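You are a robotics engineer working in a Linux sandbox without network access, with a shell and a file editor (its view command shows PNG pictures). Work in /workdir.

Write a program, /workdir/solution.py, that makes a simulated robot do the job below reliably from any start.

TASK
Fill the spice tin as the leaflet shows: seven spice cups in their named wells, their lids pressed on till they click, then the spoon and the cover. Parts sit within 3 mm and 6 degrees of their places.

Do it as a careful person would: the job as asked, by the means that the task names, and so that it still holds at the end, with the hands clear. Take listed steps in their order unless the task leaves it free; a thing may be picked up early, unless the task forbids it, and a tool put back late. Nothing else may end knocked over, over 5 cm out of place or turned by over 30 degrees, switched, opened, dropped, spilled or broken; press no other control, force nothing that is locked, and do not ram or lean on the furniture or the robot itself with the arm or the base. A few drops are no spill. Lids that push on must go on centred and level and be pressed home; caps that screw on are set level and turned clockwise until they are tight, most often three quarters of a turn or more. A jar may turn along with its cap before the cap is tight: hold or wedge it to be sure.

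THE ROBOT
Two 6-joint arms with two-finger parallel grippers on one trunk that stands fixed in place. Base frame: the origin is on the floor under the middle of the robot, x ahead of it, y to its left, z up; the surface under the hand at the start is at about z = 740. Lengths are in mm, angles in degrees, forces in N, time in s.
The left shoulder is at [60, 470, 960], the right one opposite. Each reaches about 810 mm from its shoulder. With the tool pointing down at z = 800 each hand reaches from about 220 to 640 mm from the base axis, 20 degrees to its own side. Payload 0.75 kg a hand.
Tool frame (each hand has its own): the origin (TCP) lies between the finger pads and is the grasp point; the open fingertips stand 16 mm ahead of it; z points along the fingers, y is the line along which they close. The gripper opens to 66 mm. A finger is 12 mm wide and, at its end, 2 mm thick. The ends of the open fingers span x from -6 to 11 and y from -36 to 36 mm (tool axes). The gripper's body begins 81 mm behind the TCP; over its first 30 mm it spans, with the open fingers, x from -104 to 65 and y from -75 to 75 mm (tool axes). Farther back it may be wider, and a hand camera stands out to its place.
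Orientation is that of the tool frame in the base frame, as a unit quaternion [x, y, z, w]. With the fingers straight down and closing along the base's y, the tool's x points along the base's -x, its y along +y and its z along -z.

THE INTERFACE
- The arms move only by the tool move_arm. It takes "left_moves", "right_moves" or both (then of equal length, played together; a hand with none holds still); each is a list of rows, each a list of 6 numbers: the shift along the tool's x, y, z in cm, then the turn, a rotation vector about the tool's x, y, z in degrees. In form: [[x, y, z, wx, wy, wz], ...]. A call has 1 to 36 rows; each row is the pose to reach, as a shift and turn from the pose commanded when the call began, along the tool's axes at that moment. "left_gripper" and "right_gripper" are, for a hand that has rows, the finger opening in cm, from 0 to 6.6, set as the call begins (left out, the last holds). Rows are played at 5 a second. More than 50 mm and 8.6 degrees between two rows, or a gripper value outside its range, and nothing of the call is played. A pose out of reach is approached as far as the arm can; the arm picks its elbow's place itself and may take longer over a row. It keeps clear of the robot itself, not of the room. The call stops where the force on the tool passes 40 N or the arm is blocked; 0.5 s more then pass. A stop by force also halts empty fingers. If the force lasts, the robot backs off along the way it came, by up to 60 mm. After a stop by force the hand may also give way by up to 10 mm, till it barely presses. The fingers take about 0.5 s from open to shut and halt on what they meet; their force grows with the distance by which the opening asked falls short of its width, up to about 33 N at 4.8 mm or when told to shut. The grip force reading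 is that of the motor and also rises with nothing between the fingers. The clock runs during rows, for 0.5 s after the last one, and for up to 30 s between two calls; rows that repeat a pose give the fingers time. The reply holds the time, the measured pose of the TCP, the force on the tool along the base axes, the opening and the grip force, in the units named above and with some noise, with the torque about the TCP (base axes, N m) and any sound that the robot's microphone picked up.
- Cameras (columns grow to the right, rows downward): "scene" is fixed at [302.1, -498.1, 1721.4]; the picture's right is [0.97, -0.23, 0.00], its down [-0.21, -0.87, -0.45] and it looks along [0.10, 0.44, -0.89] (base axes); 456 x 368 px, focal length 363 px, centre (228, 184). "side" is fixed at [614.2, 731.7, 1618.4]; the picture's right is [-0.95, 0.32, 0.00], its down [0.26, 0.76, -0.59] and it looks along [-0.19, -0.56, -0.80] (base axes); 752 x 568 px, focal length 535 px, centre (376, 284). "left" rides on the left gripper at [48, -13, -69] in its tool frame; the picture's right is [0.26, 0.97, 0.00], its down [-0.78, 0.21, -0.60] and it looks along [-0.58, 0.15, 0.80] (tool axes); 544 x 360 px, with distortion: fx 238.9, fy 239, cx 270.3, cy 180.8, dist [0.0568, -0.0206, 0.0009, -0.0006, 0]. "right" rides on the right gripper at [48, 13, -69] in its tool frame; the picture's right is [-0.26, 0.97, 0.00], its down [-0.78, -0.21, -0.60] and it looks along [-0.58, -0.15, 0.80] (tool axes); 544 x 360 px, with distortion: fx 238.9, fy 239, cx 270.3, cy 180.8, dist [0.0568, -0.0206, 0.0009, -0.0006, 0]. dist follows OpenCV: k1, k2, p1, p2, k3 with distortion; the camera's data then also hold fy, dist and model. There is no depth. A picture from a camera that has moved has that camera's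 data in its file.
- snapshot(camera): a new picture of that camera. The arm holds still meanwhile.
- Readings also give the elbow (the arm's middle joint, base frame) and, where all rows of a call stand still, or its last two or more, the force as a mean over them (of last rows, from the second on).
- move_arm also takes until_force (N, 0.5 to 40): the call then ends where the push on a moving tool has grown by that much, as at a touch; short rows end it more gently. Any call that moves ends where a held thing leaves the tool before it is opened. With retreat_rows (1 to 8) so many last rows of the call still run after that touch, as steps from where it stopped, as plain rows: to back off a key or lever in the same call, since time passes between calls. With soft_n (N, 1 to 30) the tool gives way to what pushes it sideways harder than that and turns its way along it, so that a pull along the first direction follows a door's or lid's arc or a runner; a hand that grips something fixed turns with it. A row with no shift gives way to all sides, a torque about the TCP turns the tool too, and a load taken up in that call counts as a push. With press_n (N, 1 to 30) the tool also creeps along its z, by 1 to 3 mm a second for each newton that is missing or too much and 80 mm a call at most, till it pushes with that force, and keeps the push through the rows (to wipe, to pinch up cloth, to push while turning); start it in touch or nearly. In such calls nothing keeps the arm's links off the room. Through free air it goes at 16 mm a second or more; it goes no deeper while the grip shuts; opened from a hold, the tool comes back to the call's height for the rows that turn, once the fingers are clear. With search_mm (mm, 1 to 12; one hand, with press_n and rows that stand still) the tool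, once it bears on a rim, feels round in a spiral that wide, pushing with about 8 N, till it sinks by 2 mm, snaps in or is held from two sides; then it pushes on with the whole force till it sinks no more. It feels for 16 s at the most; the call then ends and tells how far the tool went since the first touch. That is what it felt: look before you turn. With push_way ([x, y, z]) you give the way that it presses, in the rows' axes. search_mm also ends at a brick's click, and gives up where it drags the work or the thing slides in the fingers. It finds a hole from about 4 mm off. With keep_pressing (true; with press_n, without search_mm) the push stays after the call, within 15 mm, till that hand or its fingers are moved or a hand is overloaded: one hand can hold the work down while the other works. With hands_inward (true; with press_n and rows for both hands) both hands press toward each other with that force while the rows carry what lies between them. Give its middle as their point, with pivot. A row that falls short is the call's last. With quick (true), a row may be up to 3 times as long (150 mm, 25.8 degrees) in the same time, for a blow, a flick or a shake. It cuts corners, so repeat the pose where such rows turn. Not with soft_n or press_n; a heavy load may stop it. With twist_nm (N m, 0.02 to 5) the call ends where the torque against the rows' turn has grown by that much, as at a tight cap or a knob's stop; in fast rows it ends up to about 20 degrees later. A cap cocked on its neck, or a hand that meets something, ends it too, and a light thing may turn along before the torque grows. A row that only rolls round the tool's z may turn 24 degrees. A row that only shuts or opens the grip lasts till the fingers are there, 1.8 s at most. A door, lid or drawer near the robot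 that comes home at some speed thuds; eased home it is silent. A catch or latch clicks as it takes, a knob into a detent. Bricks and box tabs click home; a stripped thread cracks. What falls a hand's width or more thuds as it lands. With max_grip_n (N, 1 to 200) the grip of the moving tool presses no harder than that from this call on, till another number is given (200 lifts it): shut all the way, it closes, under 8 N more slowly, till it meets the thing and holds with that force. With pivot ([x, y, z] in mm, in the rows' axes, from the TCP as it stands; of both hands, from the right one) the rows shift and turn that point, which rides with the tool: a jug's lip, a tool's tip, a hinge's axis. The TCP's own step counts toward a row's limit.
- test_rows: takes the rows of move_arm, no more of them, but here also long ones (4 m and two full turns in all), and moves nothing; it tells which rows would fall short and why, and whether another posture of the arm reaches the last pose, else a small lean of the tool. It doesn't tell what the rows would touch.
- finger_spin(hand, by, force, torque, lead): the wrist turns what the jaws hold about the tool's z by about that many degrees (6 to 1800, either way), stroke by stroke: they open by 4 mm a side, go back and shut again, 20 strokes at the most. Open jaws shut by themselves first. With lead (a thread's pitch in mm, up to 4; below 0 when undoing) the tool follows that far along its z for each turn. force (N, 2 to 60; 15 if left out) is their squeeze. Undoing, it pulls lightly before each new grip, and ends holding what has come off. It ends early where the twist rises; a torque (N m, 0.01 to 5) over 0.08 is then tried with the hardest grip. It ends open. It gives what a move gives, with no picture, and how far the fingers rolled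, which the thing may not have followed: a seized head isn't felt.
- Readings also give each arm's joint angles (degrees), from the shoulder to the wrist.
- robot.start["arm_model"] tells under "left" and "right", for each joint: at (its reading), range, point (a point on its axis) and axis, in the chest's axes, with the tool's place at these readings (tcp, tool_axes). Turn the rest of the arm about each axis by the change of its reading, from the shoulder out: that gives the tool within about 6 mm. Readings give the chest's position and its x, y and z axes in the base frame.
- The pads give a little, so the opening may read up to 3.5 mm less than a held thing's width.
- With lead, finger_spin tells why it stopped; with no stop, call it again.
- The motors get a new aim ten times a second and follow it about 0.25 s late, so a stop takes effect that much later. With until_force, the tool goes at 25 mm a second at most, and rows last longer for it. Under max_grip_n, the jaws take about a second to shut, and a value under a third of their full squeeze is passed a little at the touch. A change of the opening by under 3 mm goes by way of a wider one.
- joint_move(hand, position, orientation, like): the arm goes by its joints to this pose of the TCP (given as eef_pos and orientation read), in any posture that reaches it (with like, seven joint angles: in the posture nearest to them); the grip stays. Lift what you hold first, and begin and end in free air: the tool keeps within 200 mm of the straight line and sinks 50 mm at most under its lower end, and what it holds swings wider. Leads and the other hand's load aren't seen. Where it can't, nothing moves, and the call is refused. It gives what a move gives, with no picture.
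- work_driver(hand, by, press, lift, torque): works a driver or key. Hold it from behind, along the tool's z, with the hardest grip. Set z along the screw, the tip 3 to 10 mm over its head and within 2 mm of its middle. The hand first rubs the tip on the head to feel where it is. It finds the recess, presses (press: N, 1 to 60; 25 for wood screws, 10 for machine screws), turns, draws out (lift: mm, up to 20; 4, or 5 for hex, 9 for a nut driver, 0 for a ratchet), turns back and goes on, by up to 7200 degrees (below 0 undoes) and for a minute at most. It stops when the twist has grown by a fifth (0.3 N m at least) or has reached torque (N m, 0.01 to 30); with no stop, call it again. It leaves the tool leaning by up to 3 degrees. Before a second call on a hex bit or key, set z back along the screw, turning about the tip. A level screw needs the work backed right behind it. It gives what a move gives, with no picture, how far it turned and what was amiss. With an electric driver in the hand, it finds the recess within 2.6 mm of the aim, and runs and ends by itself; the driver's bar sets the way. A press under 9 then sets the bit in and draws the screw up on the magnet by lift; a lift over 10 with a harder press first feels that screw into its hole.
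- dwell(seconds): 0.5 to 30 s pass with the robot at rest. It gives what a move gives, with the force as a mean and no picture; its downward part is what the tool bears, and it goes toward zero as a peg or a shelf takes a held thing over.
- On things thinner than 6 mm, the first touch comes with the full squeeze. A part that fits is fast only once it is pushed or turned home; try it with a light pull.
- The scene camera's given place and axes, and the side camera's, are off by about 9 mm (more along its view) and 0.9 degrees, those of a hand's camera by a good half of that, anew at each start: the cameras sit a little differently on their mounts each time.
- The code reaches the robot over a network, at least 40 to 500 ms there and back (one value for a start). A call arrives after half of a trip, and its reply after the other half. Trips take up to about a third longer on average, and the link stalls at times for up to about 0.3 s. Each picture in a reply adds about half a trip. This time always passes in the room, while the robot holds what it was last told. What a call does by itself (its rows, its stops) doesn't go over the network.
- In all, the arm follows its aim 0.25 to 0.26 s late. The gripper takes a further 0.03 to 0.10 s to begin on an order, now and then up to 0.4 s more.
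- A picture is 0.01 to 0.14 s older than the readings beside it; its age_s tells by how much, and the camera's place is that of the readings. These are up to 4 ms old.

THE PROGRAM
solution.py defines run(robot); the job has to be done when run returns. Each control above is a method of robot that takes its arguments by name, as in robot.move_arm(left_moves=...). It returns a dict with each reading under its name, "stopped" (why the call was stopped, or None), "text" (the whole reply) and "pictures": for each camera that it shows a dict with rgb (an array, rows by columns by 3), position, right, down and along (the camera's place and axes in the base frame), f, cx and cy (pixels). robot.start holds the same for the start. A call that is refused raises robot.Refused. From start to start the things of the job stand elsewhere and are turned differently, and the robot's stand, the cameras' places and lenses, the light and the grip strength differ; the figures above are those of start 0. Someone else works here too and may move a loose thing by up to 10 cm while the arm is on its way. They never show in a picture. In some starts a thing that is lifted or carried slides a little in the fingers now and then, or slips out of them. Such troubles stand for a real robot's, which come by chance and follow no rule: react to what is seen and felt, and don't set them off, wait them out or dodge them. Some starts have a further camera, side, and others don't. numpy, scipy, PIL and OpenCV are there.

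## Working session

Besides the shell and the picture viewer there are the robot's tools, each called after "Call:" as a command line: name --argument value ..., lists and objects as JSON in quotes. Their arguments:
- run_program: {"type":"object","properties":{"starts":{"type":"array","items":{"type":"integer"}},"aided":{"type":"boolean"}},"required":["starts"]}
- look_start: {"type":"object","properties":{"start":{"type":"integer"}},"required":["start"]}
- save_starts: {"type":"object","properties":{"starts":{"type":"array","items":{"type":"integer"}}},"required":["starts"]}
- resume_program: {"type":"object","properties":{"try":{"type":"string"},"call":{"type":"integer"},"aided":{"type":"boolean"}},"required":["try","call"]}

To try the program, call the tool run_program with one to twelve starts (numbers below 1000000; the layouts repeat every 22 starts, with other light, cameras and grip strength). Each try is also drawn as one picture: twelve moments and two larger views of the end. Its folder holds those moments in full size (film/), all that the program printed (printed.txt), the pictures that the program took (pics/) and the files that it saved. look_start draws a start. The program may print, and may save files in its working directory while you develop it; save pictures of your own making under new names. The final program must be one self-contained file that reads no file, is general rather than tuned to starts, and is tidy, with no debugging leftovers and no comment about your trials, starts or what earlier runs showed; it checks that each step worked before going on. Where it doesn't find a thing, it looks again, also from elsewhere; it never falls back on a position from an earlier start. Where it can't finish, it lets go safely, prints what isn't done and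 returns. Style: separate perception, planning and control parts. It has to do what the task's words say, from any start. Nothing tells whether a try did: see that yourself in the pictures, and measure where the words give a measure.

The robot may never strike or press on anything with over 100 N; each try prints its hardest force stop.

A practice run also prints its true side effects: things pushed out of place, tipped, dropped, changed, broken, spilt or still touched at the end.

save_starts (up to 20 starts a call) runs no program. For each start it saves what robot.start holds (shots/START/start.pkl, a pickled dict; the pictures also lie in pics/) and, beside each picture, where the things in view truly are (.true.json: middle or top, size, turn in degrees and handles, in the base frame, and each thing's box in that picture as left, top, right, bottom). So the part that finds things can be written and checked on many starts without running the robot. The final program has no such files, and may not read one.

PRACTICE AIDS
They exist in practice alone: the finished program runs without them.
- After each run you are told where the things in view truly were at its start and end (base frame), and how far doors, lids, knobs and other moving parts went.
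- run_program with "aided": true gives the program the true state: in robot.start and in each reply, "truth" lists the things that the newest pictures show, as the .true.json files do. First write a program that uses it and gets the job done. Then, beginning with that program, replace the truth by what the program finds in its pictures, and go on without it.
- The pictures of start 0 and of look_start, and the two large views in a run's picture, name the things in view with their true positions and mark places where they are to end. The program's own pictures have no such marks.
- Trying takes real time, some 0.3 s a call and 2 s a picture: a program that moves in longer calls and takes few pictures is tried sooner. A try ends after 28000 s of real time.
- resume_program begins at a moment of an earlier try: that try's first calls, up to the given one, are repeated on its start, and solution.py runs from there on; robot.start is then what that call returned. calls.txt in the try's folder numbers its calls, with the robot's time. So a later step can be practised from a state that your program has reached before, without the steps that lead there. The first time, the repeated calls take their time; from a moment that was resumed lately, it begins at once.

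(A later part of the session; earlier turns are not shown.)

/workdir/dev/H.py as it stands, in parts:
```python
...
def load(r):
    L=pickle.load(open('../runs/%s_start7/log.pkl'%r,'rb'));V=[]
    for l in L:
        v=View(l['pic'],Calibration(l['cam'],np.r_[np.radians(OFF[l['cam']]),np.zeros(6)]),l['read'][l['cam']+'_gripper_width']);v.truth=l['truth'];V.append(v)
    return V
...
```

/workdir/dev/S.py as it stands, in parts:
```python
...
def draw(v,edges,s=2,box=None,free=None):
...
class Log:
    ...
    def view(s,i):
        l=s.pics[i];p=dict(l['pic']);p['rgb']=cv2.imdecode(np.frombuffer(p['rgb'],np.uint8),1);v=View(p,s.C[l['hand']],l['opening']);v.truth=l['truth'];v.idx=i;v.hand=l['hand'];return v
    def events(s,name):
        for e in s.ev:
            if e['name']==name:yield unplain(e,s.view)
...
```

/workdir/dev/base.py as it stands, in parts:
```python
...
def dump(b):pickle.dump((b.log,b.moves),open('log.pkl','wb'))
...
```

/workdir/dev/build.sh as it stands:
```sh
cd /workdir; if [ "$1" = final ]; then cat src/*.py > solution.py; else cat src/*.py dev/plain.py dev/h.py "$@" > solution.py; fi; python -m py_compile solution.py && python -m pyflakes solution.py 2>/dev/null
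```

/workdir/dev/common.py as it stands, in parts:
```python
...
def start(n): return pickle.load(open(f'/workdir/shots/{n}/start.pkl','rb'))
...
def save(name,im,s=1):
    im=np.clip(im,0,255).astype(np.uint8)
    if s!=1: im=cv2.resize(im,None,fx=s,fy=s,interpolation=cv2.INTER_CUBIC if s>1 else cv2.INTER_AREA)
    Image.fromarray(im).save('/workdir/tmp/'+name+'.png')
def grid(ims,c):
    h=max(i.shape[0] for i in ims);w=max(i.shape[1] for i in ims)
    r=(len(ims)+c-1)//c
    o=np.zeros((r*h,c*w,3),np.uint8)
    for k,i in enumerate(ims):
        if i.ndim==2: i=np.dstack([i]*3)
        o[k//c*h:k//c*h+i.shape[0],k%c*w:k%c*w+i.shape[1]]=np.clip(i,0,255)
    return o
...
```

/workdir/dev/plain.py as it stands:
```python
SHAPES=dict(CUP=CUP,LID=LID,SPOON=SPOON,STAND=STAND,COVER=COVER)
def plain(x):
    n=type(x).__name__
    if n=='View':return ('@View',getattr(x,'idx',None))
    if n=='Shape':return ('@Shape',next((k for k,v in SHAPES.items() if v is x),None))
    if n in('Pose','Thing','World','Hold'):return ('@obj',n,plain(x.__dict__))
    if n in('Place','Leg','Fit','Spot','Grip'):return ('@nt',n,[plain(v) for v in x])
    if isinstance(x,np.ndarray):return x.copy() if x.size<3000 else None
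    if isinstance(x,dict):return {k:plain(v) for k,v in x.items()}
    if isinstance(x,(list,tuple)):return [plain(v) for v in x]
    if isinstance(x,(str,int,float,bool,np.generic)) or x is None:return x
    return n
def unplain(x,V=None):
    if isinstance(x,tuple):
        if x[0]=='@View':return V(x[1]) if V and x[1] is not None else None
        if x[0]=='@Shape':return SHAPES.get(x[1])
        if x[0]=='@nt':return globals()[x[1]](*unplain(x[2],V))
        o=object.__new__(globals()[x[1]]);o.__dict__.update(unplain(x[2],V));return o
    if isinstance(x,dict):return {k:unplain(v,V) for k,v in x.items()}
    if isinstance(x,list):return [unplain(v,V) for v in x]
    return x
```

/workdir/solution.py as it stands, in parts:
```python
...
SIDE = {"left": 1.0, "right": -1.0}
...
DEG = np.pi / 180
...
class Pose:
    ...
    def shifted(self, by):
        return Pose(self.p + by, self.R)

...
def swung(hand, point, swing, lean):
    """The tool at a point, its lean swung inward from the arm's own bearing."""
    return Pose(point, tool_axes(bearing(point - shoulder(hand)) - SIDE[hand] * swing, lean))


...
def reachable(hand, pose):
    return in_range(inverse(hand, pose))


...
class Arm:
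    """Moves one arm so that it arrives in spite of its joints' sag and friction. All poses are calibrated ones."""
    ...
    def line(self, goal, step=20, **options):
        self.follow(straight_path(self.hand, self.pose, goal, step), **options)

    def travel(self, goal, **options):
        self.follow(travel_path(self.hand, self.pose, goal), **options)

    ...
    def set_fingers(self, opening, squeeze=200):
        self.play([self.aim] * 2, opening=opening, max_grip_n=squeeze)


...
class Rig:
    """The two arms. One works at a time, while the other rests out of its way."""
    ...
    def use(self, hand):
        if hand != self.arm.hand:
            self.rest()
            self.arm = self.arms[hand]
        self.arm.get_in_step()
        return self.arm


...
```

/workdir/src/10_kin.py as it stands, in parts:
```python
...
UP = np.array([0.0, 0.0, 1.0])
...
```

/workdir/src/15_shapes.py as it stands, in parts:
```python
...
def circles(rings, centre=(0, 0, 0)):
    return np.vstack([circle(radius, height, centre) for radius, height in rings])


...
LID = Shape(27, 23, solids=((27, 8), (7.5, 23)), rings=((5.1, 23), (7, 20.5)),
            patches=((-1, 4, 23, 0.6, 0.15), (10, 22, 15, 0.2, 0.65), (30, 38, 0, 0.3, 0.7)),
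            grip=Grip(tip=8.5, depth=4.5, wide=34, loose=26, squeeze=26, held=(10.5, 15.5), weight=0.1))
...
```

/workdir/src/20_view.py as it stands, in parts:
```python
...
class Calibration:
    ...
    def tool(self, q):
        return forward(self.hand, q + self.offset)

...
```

Call:
run_program --starts '[0]' --aided true

```text
start 0: the program ran to its end; ended at 1337 s after 988 calls; force stops 0; side effects: none; picture: runs/014_start0/film.png
truly, at the start (base frame, mm): spice tin middle [560.0, 84.0, 760.0], turned -90.0 degrees; garam masala cup middle [573.0, 494.0, 761.0], turned 113.0 degrees; turmeric cup middle [476.0, 548.0, 761.0], turned -6.0 degrees; chilli cup middle [351.0, 309.0, 761.0], turned 8.0 degrees; cardamom cup middle [754.0, 382.0, 761.0], turned -99.0 degrees; mustard cup middle [422.0, 469.0, 761.0], turned -3.0 degrees; coriander cup middle [608.0, 280.0, 761.0], turned -20.0 degrees; mace cup middle [513.0, 387.0, 761.0], turned 93.0 degrees; spice spoon middle [438.0, -70.0, 774.0], turned -90.0 degrees; tin cover middle [550.0, -210.0, 787.0], turned -90.0 degrees; cup lid middle [354.0, 202.0, 751.0], turned 163.0 degrees; cup lid middle [331.0, 451.0, 751.0], turned -104.0 degrees; cup lid middle [363.0, 28.0, 751.0], turned -63.0 degrees; cup lid middle [365.0, -68.0, 751.0], turned -81.0 degrees; cup lid middle [351.0, -223.0, 751.0], turned -105.0 degrees; cup lid middle [304.0, -372.0, 751.0], turned 114.0 degrees
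truly, at the end (base frame, mm): spice tin middle [561.0, 86.0, 760.0], turned -89.0 degrees; garam masala cup middle [562.0, 86.0, 765.0], turned 103.0 degrees; turmeric cup middle [562.0, 19.0, 765.0], turned -4.0 degrees; chilli cup middle [620.0, 52.0, 765.0], turned 27.0 degrees; cardamom cup middle [618.0, 122.0, 765.0], turned -150.0 degrees; mustard cup middle [561.0, 155.0, 765.0], turned -16.0 degrees; coriander cup middle [501.0, 120.0, 765.0], turned -52.0 degrees; mace cup middle [503.0, 52.0, 765.0], turned 116.0 degrees; spice spoon middle [472.0, 86.0, 786.0], turned -90.0 degrees; tin cover middle [562.0, 85.0, 801.0], turned -106.0 degrees; cup lid middle [501.0, 120.0, 793.0], turned -143.0 degrees; cup lid middle [618.0, 122.0, 793.0], turned -69.0 degrees; cup lid middle [561.0, 155.0, 793.0], turned -22.0 degrees; cup lid middle [562.0, 86.0, 793.0], turned -52.0 degrees; cup lid middle [503.0, 52.0, 793.0], turned -136.0 degrees; cup lid middle [620.0, 52.0, 793.0], turned 147.0 degrees
chilli cup: it is not where it was
lid: it does not go in
lid: it does not go in
The tin is filled and covered.
```

```bash
cd /workdir; wc -l runs/014*/trace.txt; grep -v "find_tin \|look v" runs/014*/trace.txt | head -70
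```

```text
1057 runs/014_start0/trace.txt
   0    0  CALIBRATE_ARM right
  35   19  = 
  58   33  CALIBRATE_ARM left
  89   50  = 
 111   64  TAKE_STOCK 
 111   64  BRING garam masala[580.  490.3 740. ]
 111   64   CLOSE_IN garam masala[580.  490.3 740. ] leg(left c3 l28 h-52>-62 tin)
 143   66   = True
 143   66   GRASP garam masala[579.3 490.3 740. ] leg(left c3 l28 h-52>-62 tin)
 145   68    fit_part v31 CUP [579.3 490.3 740. ] 5 -> fit([579.4 490.3 741.5] t0.0 s0.77/1.00)
 146   69    settle [575.1 495.7 802.5] 1.50 -> None [574.5 494.4 801.3] F [-2.6 -0.5  2.5] w 66.0
 149   71    lower [575.1 495.7 781.5] -> -3.06 [573.7 495.8 778.5] F [-6.6 -1.3  3.7] w 66.0
 151   72    set_fingers 0 24 -> None [574.3 495.8 778.6] F [-2.3 -0.6  2.4] w 52.2
 151   72   = [-11.3  -0.1  37.6]
 151   72   PUT 
 157   74    fit_part v32 CUP [560.9  77.3 797.5] 6 -> fit([560.7  76.7 799.6] t1.0 s0.76/0.72)
 157   74    fit_held v32 CUP [-11.3  -0.1  37.6] -> [-9.9  0.4 36. ]
 157   74    track_tin v32 [562.   79.9 740. ] -> fit([561.6  80.3 740.2] t0.1 s0.90/0.45)
 162   79    settle [557.9  87.  798.8] 0.70 [-9.9  0.4 36. ] -> None [558.6  87.4 798.2] F [10.8 -7.8 -4.9] w 52.2
 165   81    lower [557.9  87.  779.8] -> 1.57 [558.5  85.7 781.3] F [-9.3  6.1  2.7] w 52.2
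 166   82    relax  -> None [558.7  85.7 781.3] F [ 6.5 -4.  -0.1] w 52.2
 168   83    set_fingers 59 -> None [559.2  85.1 781.9] F [ 3.9 -2.5 -0.3] w 59.1
 171   85    set_fingers 66 -> None [559.6  84.2 872.4] F [ 3.4 -1.5 -3.6] w 66.0
 171   85   CHECK garam masala[562.2  78.8 744. ]
 171   86    track_tin v33 [561.6  80.3 740. ] None -> fit([561.8  80.  740. ] t0.1 s0.77/0.80)
 171   86    fit_part v33 CUP [561.8  80.  744. ] 8 -> fit([562.3  79.4 744.9] t0.4 s1.00/1.00)
 171   86   = True
 171   86  BRING cardamom[759.7 375.2 740. ]
 171   86   CLOSE_IN cardamom[759.7 375.2 740. ] leg(left c10 l38 h-26>-68 tin)
 175   88   = True
 175   88   GRASP cardamom[759.7 375.2 740. ] leg(left c10 l38 h-26>-68 tin)
 177   90    fit_part v35 CUP [759.7 375.2 740. ] 5 -> fit([759.3 375.9 741.6] t0.0 s0.77/1.00)
 178   91    settle [752.2 379.3 801.5] 1.50 -> None [752.3 378.2 801.6] F [-15.3   0.1   2.9] w 66.0
 182   93    lower [752.2 379.3 780.5] -> 0.26 [751.6 378.5 780.7] F [-9.1  0.4  3.4] w 66.0
 183   94    set_fingers 0 24 -> None [751.7 379.  781. ] F [-14.1   0.4   2.5] w 52.2
 183   94   = [-18.9   0.   37.3]
 183   94   PUT 
 188   96    fit_part v36 CUP [618.8 113.3 795.6] 6 -> fit([618.6 113.4 798. ] t0.4 s0.70/0.75)
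 188   96    fit_held v36 CUP [-18.9   0.   37.3] -> [-17.5   0.2  35.3]
 188   96    track_tin v36 [561.8  80.  740. ] -> fit([561.9  80.1 740.5] t0.1 s0.92/0.50)
 193  101    settle [618.5 121.1 801.2] 0.70 [-17.5   0.2  35.3] -> None [619.1 122.8 800.6] F [14.8 -7.1 -6.2] w 52.2
 197  103    lower [618.5 121.1 782.2] -> 11.53 [621.9 118.6 793.7] F [-5.2  4.1  7.5] w 52.2
 198  104    press 3 -> None [619.6 120.8 783.5] F [-1.5  0.3  5.1] w 52.2
 199  105    lower [618.5 121.1 782.2] -> 1.30 [619.7 120.5 783.5] F [0.4 0.9 4.3] w 52.2
 200  106    relax  -> None [619.7 120.4 783.3] F [ 7.2 -3.4 -2.1] w 52.2
 202  107    set_fingers 59 -> None [619.2 120.5 783.6] F [-8.7  4.4  0.5] w 59.1
 206  109    set_fingers 66 -> None [618.  120.2 869. ] F [-0.3 -0.1 -5.2] w 66.0
 206  109   CHECK cardamom[622.6 112.6 744. ]
 206  110    track_tin v37 [561.9  80.1 740. ] None -> fit([563.8  79.3 740.3] t0.2 s0.78/0.76)
 206  110    fit_part v37 CUP [623.5 111.8 744.5] 8 -> fit([622.9 112.4 745.3] t0.3 s1.00/1.00)
 206  110   = True
 206  110  BRING chilli[355.2 306.4 740. ]
 206  110   CLOSE_IN chilli[355.2 306.4 740. ] leg(left c8 l38 h-83>-55 tin)
 210  112   = True
 210  112   GRASP chilli[355.2 306.4 740. ] leg(left c8 l38 h-83>-55 tin)
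 212  114    fit_part v39 CUP [355.2 306.4 740. ] 5 -> fit([352.1 302.  740. ] t0.0 s0.03/1.00)
 212  114    !! grasp Setback('it is not where it was')
 212  114   BACK_OFF 
 213  115    relax  -> None [357.3 315.3 813.8] F [-2.2  0.3  0.5] w 66.0
 215  116   CLOSE_IN chilli[355.2 306.4 740. ] leg(left c8 l38 h-83>-55 tin)
 217  118    MOVED chilli [355.2 306.4 740. ] [428.5 270.2 740. ]
 217  118   = False
 217  118   CLOSE_IN chilli[428.5 270.2 740. ] leg(left c9 l38 h-76>-55 tin)
 220  120   = True
 220  120   GRASP chilli[428.5 270.2 740. ] leg(left c9 l38 h-76>-55 tin)
 222  122    fit_part v42 CUP [428.5 270.2 740. ] 5 -> fit([428.2 270.6 740.9] t0.0 s0.96/1.00)
 223  123    settle [426.4 278.2 801.5] 1.50 -> None [425.6 278.  801.9] F [ 1.  -0.2  2.9] w 66.0
 226  125    lower [426.4 278.2 780.5] -> 0.55 [428.7 278.5 781. ] F [-3.3  0.4  4. ] w 66.0
 228  126    set_fingers 0 24 -> None [430.2 278.3 781.2] F [-2.6  0.9  2.4] w 52.2
 228  126   = [-19.8   0.5  36.7]
```

View /workdir/runs/014_start0/film.png

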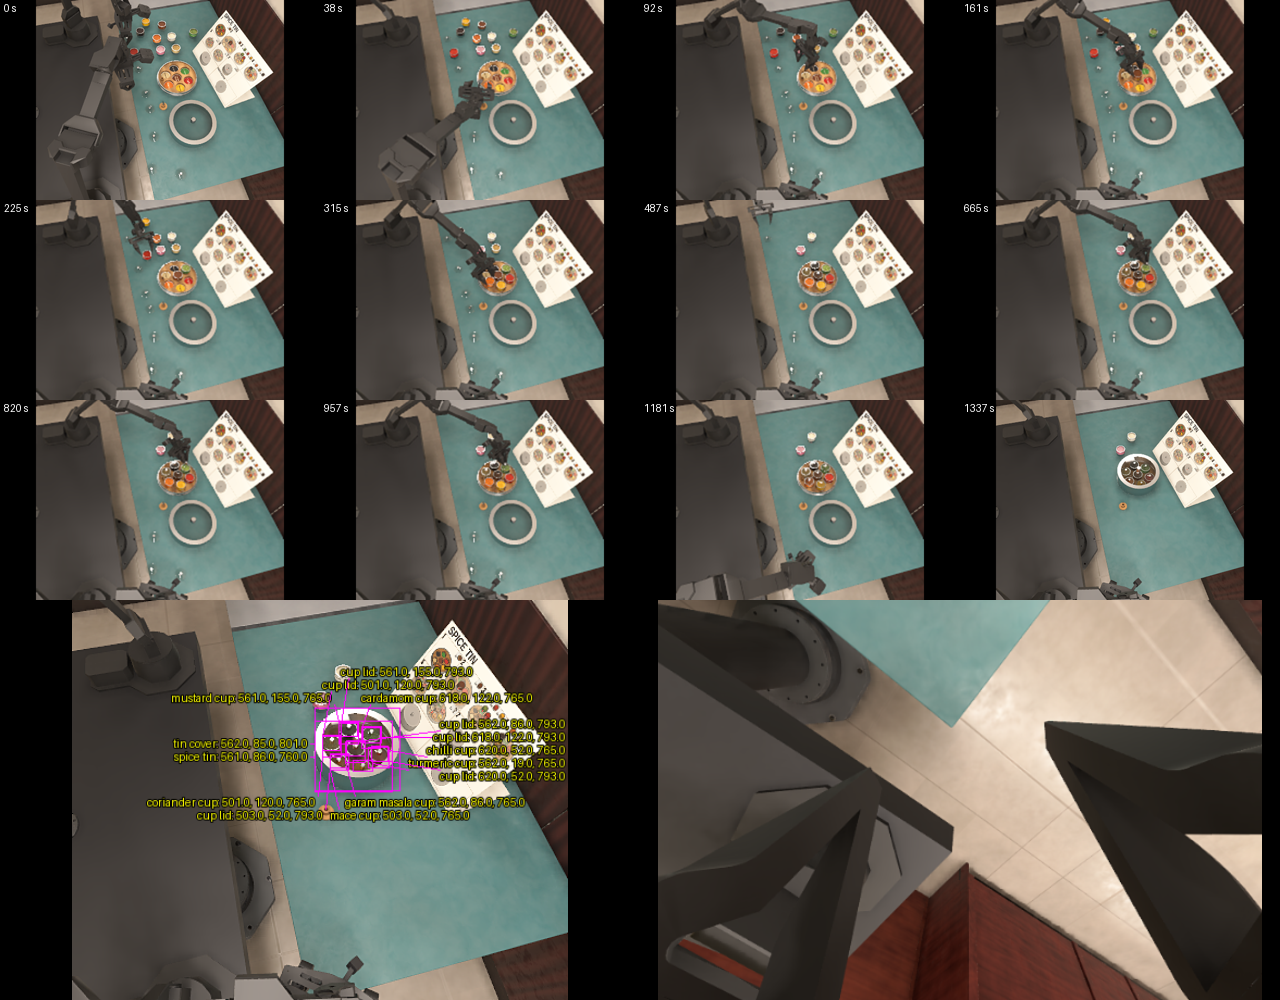

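```bash
cd /workdir; grep -n "BRING\|\*\*\|!!" runs/014*/trace.txt | cut -c1-70 | tail -32;  n=$(grep -n "BRING lid" runs/014*/trace.txt | head -1 | cut -d: -f1); sed -n "$n,+27p" runs/014*/trace.txt | cut -c11-
```

```text
52: 111   64  BRING garam masala[580.  490.3 740. ]
78: 171   86  BRING cardamom[759.7 375.2 740. ]
106: 206  110  BRING chilli[355.2 306.4 740. ]
113: 212  114    !! grasp Setback('it is not where it was')
145: 248  140  BRING turmeric[481.9 544.4 740. ]
173: 285  164  BRING mace[517.6 383.2 740. ]
201: 324  192  BRING coriander[612.7 274.1 740. ]
227: 351  210  BRING mustard[427.5 466.3 740. ]
255: 384  232  BRING lid[364.8  25.9 740. ]
274: 410  250    ** snap None
285: 417  256  BRING lid[358.5 198.6 740. ]
304: 440  270    ** snap None
315: 448  276  BRING lid[366.3 -72.5 740. ]
333: 473  293    ** snap None
344: 481  299  BRING lid[336.  449.9 740. ]
538: 703  491    !! put Setback('it does not go in')
724: 911  677    !! put Setback('it does not go in')
890:1092  840    ** snap None
901:1100  846  BRING lid[ 352.2 -227.9  740. ]
919:1130  864    ** snap None
930:1137  870  BRING lid[ 430.5 -430.2  740. ]
948:1168  889    ** snap None
959:1174  895  BRING lid[ 304.2 -376.7  740. ]
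996:1235  928    ** snap None
1007:1241  934  BRING spoon[439.3 -75.5 740. ]
1033:1292  963  BRING cover[ 550.1 -216.8  740. ]
 BRING lid[364.8  25.9 740. ]
  CLOSE_IN lid[364.8  25.9 740. ] leg(left c4 l22 h-104>-69 tin)
   look v61 left [365.2  33.2 867.6] w 66.0 cup lid [363.0, 28.0, 751.0] tilt 0
  = True
  GRASP lid[364.8  25.9 740. ] leg(left c4 l22 h-104>-69 tin)
   look v62 left [367.   34.5 795.7] w 34.0 cup lid [363.0, 28.0, 751.0] tilt 0
   fit_part v62 LID [364.8  25.9 740. ] 5 -> fit([365.3  26.2 739.7] t0.0 s0.98/1.00)
   settle [367.   33.1 784. ] 1.50 -> None [367.8  33.1 784.5] F [-5.6  6.1  1.9] w 34.0
   lower [367.   33.1 764.5] -> -1.39 [366.   33.8 763.1] F [-2.6  4.1  4.7] w 34.0
   set_fingers 0 26 -> None [365.3  32.2 763. ] F [-4.3  5.8  5.5] w 12.9
  = [-3.2 -0.  23.5]
  PUT 
   look v63 left [565.5 153.4 821. ] w 12.9 cup lid [566.0, 151.0, 808.0] tilt 0
   fit_part v63 LID [567.8 148.4 798.1] 6 -> fit([567.6 146.5 792.6] t0.0 s0.62/0.29)
   fit_held v63 LID [-3.2 -0.  23.5] -> [-3.7  1.  29.3]
   track_tin v63 [565.1  79.  740. ] -> fit([565.   78.6 740.6] t0.2 s0.73/0.45)
   fit_part v63 CUP [566.9 146.5 744.7] 2 -> fit([566.9 146.7 744.6] t0.0 s0.87/0.52)
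   settle [565.1 154.  819.2] 0.70 [-3.7  1.  29.3] -> None [565.5 153.4 820.3] F [10.4 -5.4 -2.4] w 12.9
   lower [565.1 154.  809.2] -> -0.25 [564.9 153.8 808.9] F [ 0.8 -0.7  2.8] w 12.9
   ** snap None
   press 4 -> None [563.3 155.1 805.6] F [-1.4 -0.3  4. ] w 12.9
   press 4 -> None [563.2 155.2 805.5] F [ 1.1 -2.8 10.1] w 12.9
   relax  -> None [563.5 154.7 806.7] F [-0.5 -0.3 -0.2] w 12.9
   set_fingers 26 -> None [563.7 154.7 806.8] F [-6.1  2.3  0.8] w 25.8
   set_fingers 66 -> None [563.7 154.  869.1] F [-0.6  0.4  0. ] w 65.8
  CHECK lid[564.9 148.2 781. ]
   look v64 left [563.7 154.  869.1] w 65.8 cup lid [564.0, 152.0, 793.0] tilt 0
   track_tin v64 [565.   78.6 740. ] None -> fit([564.8  78.6 740.1] t0.3 s0.79/0.61)
```

```bash
cd /workdir; sed -n "345,383p" runs/014*/trace.txt | cut -c13-;  sed -n "384,892p" runs/014*/trace.txt | grep "look\|fit_held" | cut -c13- | sed 's/.*cup lid//; s/.*->//' | paste - - | awk 'NR%3==0'
cd dev; cat > t17.py <<'E'
from S import *
L=Log('014_start0');ims=[]
E=[e for e in L.events('fit_held') if e['args'][1] is LID]
for e in E[:7]+E[-5:]:
    v=e['args'][0];P=v.tool@e['out'];ims.append(draw(v,P(circles(LID.rings+((26.8,7.5),))),2,(P(UP*15),85)))
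save('a',grid(ims,4))
E
python t17.py
```

```text
CLOSE_IN lid[336.  449.9 740. ] leg(left c6 l33 h-88>-56 tin)
 look v73 left [336.4 459.5 867.8] w 65.8 cup lid [331.0, 451.0, 751.0] tilt 0
= True
GRASP lid[336.8 449.9 740. ] leg(left c6 l33 h-88>-56 tin)
 look v74 left [338.6 458.8 796.4] w 33.8 cup lid [331.0, 451.0, 751.0] tilt 0
 fit_part v74 LID [336.8 449.9 740. ] 5 -> fit([336.7 449.8 740. ] t0.0 s0.96/1.00)
 settle [336.4 458.5 783.1] 1.50 -> None [337.  458.6 784.2] F [ 0.2 -1.2  3.7] w 33.8
 lower [336.4 458.5 763.6] -> -0.26 [338.8 459.4 763.3] F [-3.2  0.4  4.8] w 33.8
 set_fingers 0 26 -> None [339.9 459.2 763.6] F [-1.   0.9  5.2] w 12.7
= [-5.   0.1 24.9]
PUT 
 look v75 left [618.  120.1 824.9] w 12.7 cup lid [621.0, 117.0, 813.0] tilt 1
 fit_part v75 LID [623.3 112.4 801.2] 6 -> fit([622.7 110.8 795.4] t0.0 s0.79/0.25)
 fit_held v75 LID [-5.   0.1 24.9] -> [-7.1  1.1 30.5]
 track_tin v75 [565.1  78.7 740. ] -> fit([564.6  78.6 740.2] t0.3 s0.73/0.47)
 fit_part v75 CUP [624.  111.8 744.1] 2 -> fit([623.8 111.9 744.1] t0.0 s0.97/0.45)
 settle [619.1 121.3 819.6] 0.70 [-7.1  1.1 30.5] -> None [619.1 121.1 820. ] F [13.5 -6.8 -3.1] w 12.7
 lower [619.1 121.3 809.6] -> 0.44 [620.2 122.8 810. ] F [ 1.5 -1.3  2.8] w 12.7
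 press 4 -> None [619.7 123.6 808.9] F [-2.5  1.9  7. ] w 12.7
 press 4 -> None [619.1 123.9 808.5] F [-2.8  2.  11.3] w 12.7
 press 4 -> None [618.7 123.8 808. ] F [ 6.3 -3.3 13.2] w 12.7
 press 4 -> None [617.9 123.  807.6] F [-1.5 -1.9 17.4] w 12.7
 press 4 -> None [617.3 123.  807.6] F [-4.1  0.1 20.1] w 12.7
 press 4 -> None [616.9 123.5 807.5] F [ 0.3 -2.6 23.1] w 12.7
 relax  -> None [618.  122.2 810.5] F [-8.6  5.   0.9] w 12.7
 look v76 left [618.6 122.  834.5] w 12.7 cup lid [622.0, 119.0, 823.0] tilt 2
 fit_part v76 LID [623.4 113.2 804.9] 6 -> fit([623.1 111.7 798.6] t0.0 s0.78/0.32)
 fit_held v76 LID [-7.1  1.1 30.5] -> [-9.5  2.2 36.4]
 track_tin v76 [564.6  78.6 740. ] -> fit([564.3  78.9 740.2] t0.3 s0.71/0.48)
 fit_part v76 CUP [623.7 112.1 744.1] 2 -> fit([623.1 112.5 744.1] t0.0 s0.94/0.44)
 settle [620.5 124.3 825.9] 0.70 [-9.5  2.2 36.4] -> None [620.  124.5 825.7] F [-11.    5.5   1.9] w 12.7
 lower [620.5 124.3 815.9] -> 0.68 [619.8 125.  816.6] F [ 1.3 -0.5  2.7] w 12.7
 press 4 -> None [618.5 127.3 809. ] F [ 7.9 -3.4  6.1] w 12.7
 press 4 -> None [617.3 127.2 808.9] F [-6.4  3.7  9.5] w 12.7
 press 4 -> None [617.2 127.4 808.7] F [-5.5  1.9 14.5] w 12.7
 press 4 -> None [616.8 127.4 808.6] F [ 7.8 -4.4 16.4] w 12.7
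 press 4 -> None [615.9 127.7 808.4] F [-2.4  0.6 20.1] w 12.7
 press 4 -> None [615.4 127.9 808.5] F [ 4.7 -2.9 23.8] w 12.4
 relax  -> None [616.  127.3 809.3] F [-1.5  0.6  0.1] w 12.4
 [623.0, 120.0, 836.0] tilt 3	 [-10.4   2.7  38.8]
 [623.0, 124.0, 833.0] tilt 1	 [-10.4   2.4  38.1]
 [619.0, 121.0, 837.0] tilt 2	 [-11.6   2.6  39.6]
 [624.0, 121.0, 827.0] tilt 2	 [-11.9   2.7  39.4]
 [625.0, 123.0, 841.0] tilt 3	 [-13.    3.   41.9]
 [624.0, 122.0, 834.0] tilt 2	 [-9.9  2.  36.9]
 [617.0, 127.0, 835.0] tilt 2	 [-12.4   2.8  41.6]
 [625.0, 120.0, 843.0] tilt 2	 [-12.3   2.6  41.2]
 [618.0, 125.0, 830.0] tilt 2	 [-11.8   2.3  41.1]
 [622.0, 122.0, 837.0] tilt 3	 [-11.5   2.1  40.1]
 [622.0, 127.0, 838.0] tilt 4	 [-11.7   1.9  39.7]
 [620.0, 119.0, 838.0] tilt 5	 [-10.7   1.5  37.9]
```

View /workdir/tmp/a.png

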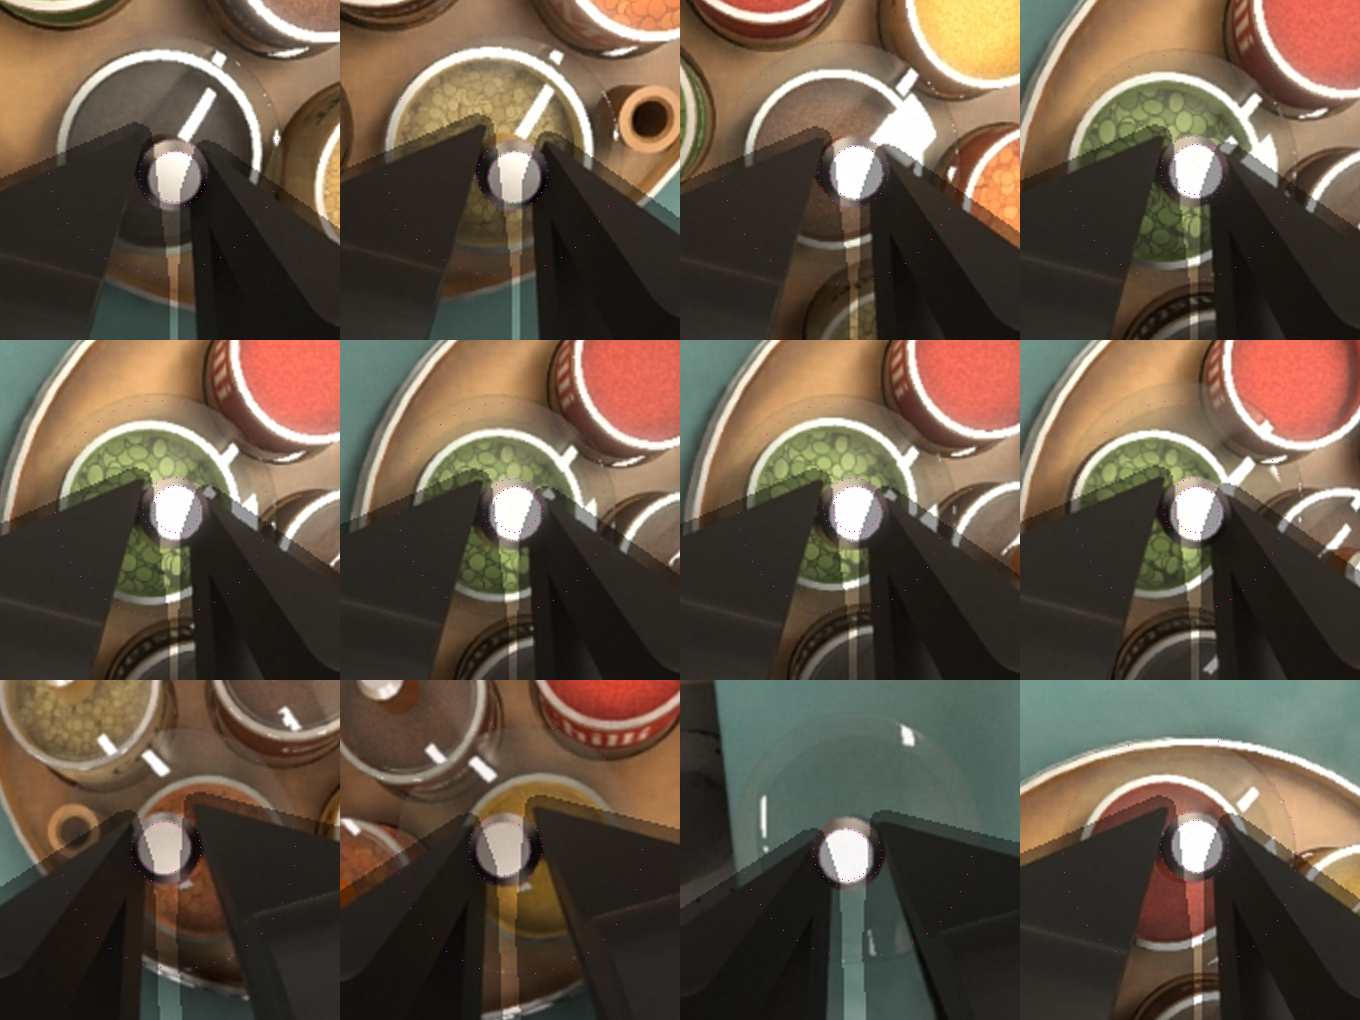

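```bash
cd /workdir/dev
cat > x2.py <<'E'
import pickle
def run(robot):
    rng=np.random.default_rng(int(robot.start['left_eef_pos'][0]*10));LOG=[];rig=Rig(robot);_play=Arm.play
    def play(a,aims,**k):
        before=(a.aim.copy(),a.reading.copy());_play(a,aims,**k);LOG.append(dict(hand=a.hand,aim0=before[0],q0=before[1],aims=np.array(aims),q=a.reading.copy(),tag=TAG[0],F=a.force))
    Arm.play=play;TAG=['']
    try:
        for h in ('right','left'):
            TAG[0]='rest';a=rig.use(h);n=0
            while n<8:
                p=np.array([rng.uniform(320,620),SIDE[h]*rng.uniform(0,500),860]);P=swung(h,p,rng.uniform(12,100)*DEG,rng.uniform(15,42)*DEG)
                if not(reachable(h,P) and reachable(h,P.shifted(UP*85))):continue
                n+=1;TAG[0]='travel';a.travel(P.shifted(UP*85));TAG[0]='line';a.line(P.shifted(UP*35))
                if n%2:TAG[0]='wait';a.play([a.aim]*2)
                P=P.shifted(rng.normal(size=3)*[1,1,0])
                for z in (22,22,14,10,6,0):TAG[0]='z%d'%z;a.line(P.shifted(UP*z))
                TAG[0]='wait';a.play([a.aim]*2);TAG[0]='fingers';a.set_fingers([20,60][n%2])
    finally:pickle.dump(LOG,open('log.pkl','wb'))
E
cd ..; cat src/*.py dev/x2.py > solution.py
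```

```text
(no output)
```

Call:
run_program --starts '[0,5,8]' --aided true

```text
start 0: the program ran to its end; ended at 228 s after 172 calls; force stops 0; side effects: none; picture: runs/015_start0/film.png
truly, at the start (base frame, mm): spice tin middle [560.0, 84.0, 760.0], turned -90.0 degrees; garam masala cup middle [573.0, 494.0, 761.0], turned 113.0 degrees; turmeric cup middle [476.0, 548.0, 761.0], turned -6.0 degrees; chilli cup middle [351.0, 309.0, 761.0], turned 8.0 degrees; cardamom cup middle [754.0, 382.0, 761.0], turned -99.0 degrees; mustard cup middle [422.0, 469.0, 761.0], turned -3.0 degrees; coriander cup middle [608.0, 280.0, 761.0], turned -20.0 degrees; mace cup middle [513.0, 387.0, 761.0], turned 93.0 degrees; spice spoon middle [438.0, -70.0, 774.0], turned -90.0 degrees; tin cover middle [550.0, -210.0, 787.0], turned -90.0 degrees; cup lid middle [354.0, 202.0, 751.0], turned 163.0 degrees; cup lid middle [331.0, 451.0, 751.0], turned -104.0 degrees; cup lid middle [363.0, 28.0, 751.0], turned -63.0 degrees; cup lid middle [365.0, -68.0, 751.0], turned -81.0 degrees; cup lid middle [351.0, -223.0, 751.0], turned -105.0 degrees; cup lid middle [304.0, -372.0, 751.0], turned 114.0 degrees
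truly, at the end (base frame, mm): spice tin middle [560.0, 84.0, 760.0], turned -90.0 degrees; garam masala cup middle [573.0, 494.0, 761.0], turned 113.0 degrees; turmeric cup middle [476.0, 548.0, 761.0], turned -6.0 degrees; chilli cup middle [351.0, 309.0, 761.0], turned 8.0 degrees; cardamom cup middle [754.0, 382.0, 761.0], turned -99.0 degrees; mustard cup middle [422.0, 469.0, 761.0], turned -3.0 degrees; coriander cup middle [608.0, 280.0, 761.0], turned -20.0 degrees; mace cup middle [513.0, 387.0, 761.0], turned 93.0 degrees; spice spoon middle [438.0, -70.0, 774.0], turned -90.0 degrees; tin cover middle [550.0, -210.0, 787.0], turned -90.0 degrees; cup lid middle [354.0, 202.0, 751.0], turned 163.0 degrees; cup lid middle [331.0, 451.0, 751.0], turned -104.0 degrees; cup lid middle [363.0, 28.0, 751.0], turned -63.0 degrees; cup lid middle [365.0, -68.0, 751.0], turned -81.0 degrees; cup lid middle [351.0, -223.0, 751.0], turned -105.0 degrees; cup lid middle [304.0, -372.0, 751.0], turned 114.0 degrees

start 5: the program ran to its end; ended at 228 s after 172 calls; force stops 0; side effects: none; picture: runs/015_start5/film.png
truly, at the start (base frame, mm): spice tin middle [571.0, 12.0, 760.0], turned -178.0 degrees; garam masala cup middle [707.0, 450.0, 761.0], turned -18.0 degrees; turmeric cup middle [397.0, 486.0, 761.0], turned 107.0 degrees; chilli cup middle [397.0, 114.0, 761.0], turned 178.0 degrees; cardamom cup middle [617.0, 447.0, 761.0], turned 26.0 degrees; mustard cup middle [416.0, 275.0, 761.0], turned 8.0 degrees; coriander cup middle [309.0, 230.0, 761.0], turned -151.0 degrees; mace cup middle [504.0, 380.0, 761.0], turned -48.0 degrees; spice spoon middle [433.0, -193.0, 774.0], turned -92.0 degrees; tin cover middle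 [604.0, -309.0, 787.0], turned -88.0 degrees; cup lid middle [406.0, 372.0, 751.0], turned 59.0 degrees; cup lid middle [380.0, 2.0, 751.0], turned 81.0 degrees; cup lid middle [355.0, -89.0, 751.0], turned -15.0 degrees; cup lid middle [315.0, -187.0, 751.0], turned -23.0 degrees; cup lid middle [324.0, -470.0, 751.0], turned 124.0 degrees; cup lid middle [367.0, -362.0, 751.0], turned -141.0 degrees
truly, at the end (base frame, mm): spice tin middle [571.0, 12.0, 760.0], turned -178.0 degrees; garam masala cup middle [707.0, 450.0, 761.0], turned -18.0 degrees; turmeric cup middle [397.0, 486.0, 761.0], turned 107.0 degrees; chilli cup middle [397.0, 114.0, 761.0], turned 178.0 degrees; cardamom cup middle [617.0, 447.0, 761.0], turned 26.0 degrees; mustard cup middle [416.0, 275.0, 761.0], turned 8.0 degrees; coriander cup middle [309.0, 230.0, 761.0], turned -151.0 degrees; mace cup middle [504.0, 380.0, 761.0], turned -48.0 degrees; spice spoon middle [433.0, -193.0, 774.0], turned -92.0 degrees; tin cover middle [604.0, -309.0, 787.0], turned -88.0 degrees; cup lid middle [406.0, 372.0, 751.0], turned 59.0 degrees; cup lid middle [380.0, 2.0, 751.0], turned 81.0 degrees; cup lid middle [355.0, -89.0, 751.0], turned -15.0 degrees; cup lid middle [315.0, -187.0, 751.0], turned -23.0 degrees; cup lid middle [324.0, -470.0, 751.0], turned 124.0 degrees; cup lid middle [367.0, -362.0, 751.0], turned -141.0 degrees

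start 8: the program ran to its end; ended at 214 s after 172 calls; force stops 0; side effects: none; picture: runs/015_start8/film.png
truly, at the start (base frame, mm): spice tin middle [579.0, 106.0, 760.0], turned -92.0 degrees; garam masala cup middle [687.0, 379.0, 761.0], turned -156.0 degrees; turmeric cup middle [436.0, 328.0, 761.0], turned -107.0 degrees; chilli cup middle [641.0, 292.0, 761.0], turned -11.0 degrees; cardamom cup middle [588.0, 609.0, 761.0], turned 115.0 degrees; mustard cup middle [374.0, 518.0, 761.0], turned 34.0 degrees; coriander cup middle [325.0, 322.0, 761.0], turned -53.0 degrees; mace cup middle [482.0, 435.0, 761.0], turned -138.0 degrees; spice spoon middle [438.0, -79.0, 774.0], turned -74.0 degrees; tin cover middle [571.0, -323.0, 787.0], turned -68.0 degrees; cup lid middle [327.0, 217.0, 751.0], turned -79.0 degrees; cup lid middle [353.0, 99.0, 751.0], turned -51.0 degrees; cup lid middle [348.0, -35.0, 751.0], turned -79.0 degrees; cup lid middle [543.0, -68.0, 751.0], turned -56.0 degrees; cup lid middle [339.0, -245.0, 751.0], turned -72.0 degrees; cup lid middle [358.0, -341.0, 751.0], turned 158.0 degrees
truly, at the end (base frame, mm): spice tin middle [579.0, 106.0, 760.0], turned -92.0 degrees; garam masala cup middle [687.0, 379.0, 761.0], turned -156.0 degrees; turmeric cup middle [436.0, 328.0, 761.0], turned -107.0 degrees; chilli cup middle [641.0, 292.0, 761.0], turned -11.0 degrees; cardamom cup middle [588.0, 609.0, 761.0], turned 115.0 degrees; mustard cup middle [374.0, 518.0, 761.0], turned 34.0 degrees; coriander cup middle [325.0, 322.0, 761.0], turned -53.0 degrees; mace cup middle [482.0, 435.0, 761.0], turned -138.0 degrees; spice spoon middle [438.0, -79.0, 774.0], turned -74.0 degrees; tin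 cover middle [614.0, -240.0, 787.0], turned -68.0 degrees; cup lid middle [327.0, 217.0, 751.0], turned -79.0 degrees; cup lid middle [353.0, 99.0, 751.0], turned -51.0 degrees; cup lid middle [348.0, -35.0, 751.0], turned -79.0 degrees; cup lid middle [543.0, -68.0, 751.0], turned -56.0 degrees; cup lid middle [339.0, -245.0, 751.0], turned -72.0 degrees; cup lid middle [358.0, -341.0, 751.0], turned 158.0 degrees
```

```bash
cd /workdir/dev; cat > t18.py <<'E'
from S import *
L=pickle.load(open('../runs/015_start0/log.pkl','rb'))
for l in L[1:34]:
    a=l['aims'][-1];print('%-7s'%l['tag'],'da',(a-l['aim0'])[:5]/DEG,'dq',(l['q']-l['q0'])[:5]/DEG,'e',(l['q']-a)/DEG,(l['q']/DEG).round() if l['tag']=='travel' else '')
E
python t18.py
```

```text
travel  da [-62.28   4.82  18.27  26.73 -28.65] dq [-62.3    4.99  17.46  26.4  -28.72] e [-0.01  0.52  0.44 -0.23 -0.34 -0.56] [-1. 27. 79. 27. 71. 94.]
line    da [ 0.47  3.17  4.53  1.49 -6.77] dq [ 0.04  3.16  4.29  1.48 -6.39] e [-0.45  0.51  0.2  -0.24  0.04  0.12] 
wait    da [0. 0. 0. 0. 0.] dq [ 0.02  0.02  0.13  0.   -0.09] e [-0.42  0.53  0.32 -0.24 -0.05  0.12] 
z22     da [ 0.19  0.9   1.11  0.5  -1.84] dq [ 0.3   0.77  0.87  0.51 -1.71] e [-0.32  0.39  0.08 -0.23  0.08  0.03] 
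z22     da [0.   0.03 0.06 0.   0.  ] dq [-0.01  0.13  0.04  0.09 -0.09] e [-0.32  0.49  0.06 -0.14 -0.01 -0.07] 
z14     da [ 0.    0.65  0.55  0.31 -1.06] dq [ 0.    0.69  0.48  0.31 -1.11] e [-0.32  0.54 -0.01 -0.14 -0.06 -0.1 ] 
z10     da [ 0.    0.32  0.29  0.   -0.47] dq [ 0.04  0.03  0.62  0.01 -0.59] e [-0.28  0.25  0.32 -0.13 -0.19 -0.2 ] 
z6      da [-0.43  0.45  0.    0.28 -0.43] dq [-0.02  0.85  0.07  0.3  -0.1 ] e [ 0.13  0.66  0.39 -0.11  0.14 -0.04] 
z0      da [-0.01  0.43  0.45  0.21 -0.84] dq [-0.02  0.42 -0.    0.19 -0.61] e [ 0.12  0.65 -0.06 -0.13  0.37 -0.19] 
wait    da [0. 0. 0. 0. 0.] dq [-0.    0.02  0.01 -0.   -0.1 ] e [ 0.12  0.66 -0.05 -0.14  0.27 -0.19] 
fingers da [0. 0. 0. 0. 0.] dq [-0.04  0.02  0.33  0.21 -0.58] e [ 0.07  0.68  0.28  0.07 -0.31 -0.29] 
travel  da [  8.54 -16.38   6.75 -19.7  -11.29] dq [  8.19 -15.52   6.71 -19.8  -10.89] e [-0.28  1.55  0.24 -0.03  0.09 -0.33] [  7.  17.  92.  10.  49. 156.]
line    da [-0.44  5.    4.44  1.92 -8.11] dq [ 0.06  3.97  4.16  1.79 -7.82] e [ 0.22  0.52 -0.05 -0.16  0.38 -0.02] 
z22     da [-0.11  1.63  0.21  0.48 -1.83] dq [-0.16  1.42  0.43  0.61 -1.79] e [ 0.18  0.3   0.17 -0.03  0.42 -0.24] 
z22     da [ 0.    0.08 -0.94 -0.28 -0.08] dq [-0.06  0.18 -0.03 -0.01 -0.32] e [ 0.12  0.4   1.07  0.24  0.17 -0.34] 
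z14     da [ 0.45  0.77  1.39  0.55 -1.18] dq [ 0.04  0.5   0.71  0.21 -1.29] e [-0.28  0.13  0.39 -0.09  0.07 -0.24] 
z10     da [ 0.    0.5   0.    0.18 -0.54] dq [ 0.02  0.62  0.1   0.5  -0.3 ] e [-0.26  0.25  0.49  0.23  0.3  -0.36] 
z6      da [ 0.    0.42  0.   -0.12 -0.66] dq [-0.01  0.4   0.02 -0.4  -0.29] e [-0.27  0.23  0.51 -0.05  0.67 -0.16] 
z0      da [ 0.    0.63  0.68  0.5  -1.08] dq [ 0.01  0.73  0.2   0.3  -1.31] e [-0.27  0.33  0.03 -0.25  0.45  0.13] 
wait    da [0. 0. 0. 0. 0.] dq [ 0.03  0.06  0.01 -0.02 -0.09] e [-0.23  0.39  0.04 -0.27  0.36  0.13] 
fingers da [0. 0. 0. 0. 0.] dq [ 0.01 -0.01  0.45  0.31 -0.63] e [-0.22  0.38  0.49  0.04 -0.27  0.03] 
travel  da [ -1.34 -15.35   3.33   6.61  19.92] dq [ -0.79 -14.05   2.93   6.5   20.  ] e [ 0.33  1.68  0.09 -0.07 -0.19  0.42] [  7.  11. 101.  20.  55. 122.]
line    da [-0.06  5.31  4.58  2.51 -8.53] dq [-0.18  4.29  4.3   2.41 -8.19] e [ 0.21  0.65 -0.2  -0.18  0.15  0.42] 
wait    da [0. 0. 0. 0. 0.] dq [ 0.    0.02  0.02 -0.    0.01] e [ 0.21  0.67 -0.18 -0.18  0.16  0.42] 
z22     da [ 0.65  1.2   0.97  0.81 -1.98] dq [ 0.11  1.08  1.01  1.   -1.89] e [-0.33  0.56 -0.15  0.01  0.24  0.14] 
z22     da [ 0.03 -1.21  0.06 -0.21  0.  ] dq [ 0.13 -0.02  0.3  -0.09 -0.49] e [-0.23  1.75  0.1   0.12 -0.25 -0.06] 
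z14     da [-0.51  1.97  0.46  0.7  -1.22] dq [-0.33  0.82  0.37  0.8  -0.83] e [-0.04  0.59  0.02  0.22  0.15 -0.63] 
z10     da [ 0.53  0.39  0.24  0.   -0.57] dq [ 0.21  0.23  0.25 -0.2  -0.58] e [-0.35  0.42  0.02  0.02  0.14 -0.42] 
z6      da [ 0.02  0.48  0.23  0.47 -0.58] dq [ 0.06  0.49  0.19  0.29 -0.71] e [-0.31  0.44 -0.02 -0.16  0.01  0.14] 
z0      da [ 0.    0.69  0.35  0.54 -0.84] dq [-0.01  0.36  0.78  0.8  -0.8 ] e [-0.33  0.11  0.41  0.1   0.05 -0.34] 
wait    da [0. 0. 0. 0. 0.] dq [ 0.01  0.1   0.07  0.01 -0.21] e [-0.32  0.21  0.48  0.11 -0.16 -0.34] 
fingers da [0. 0. 0. 0. 0.] dq [ 0.04  0.01  0.01 -0.39  0.01] e [-0.28  0.22  0.5  -0.28 -0.15  0.06] 
travel  da [ -9.9  -11.41  -5.56 -12.62  14.65] dq [ -9.1   -9.69  -5.33 -12.4   14.67] e [ 0.52  1.94  0.73 -0.06 -0.13 -0.26] [ -2.   9. 103.  12.  56. 136.]
```

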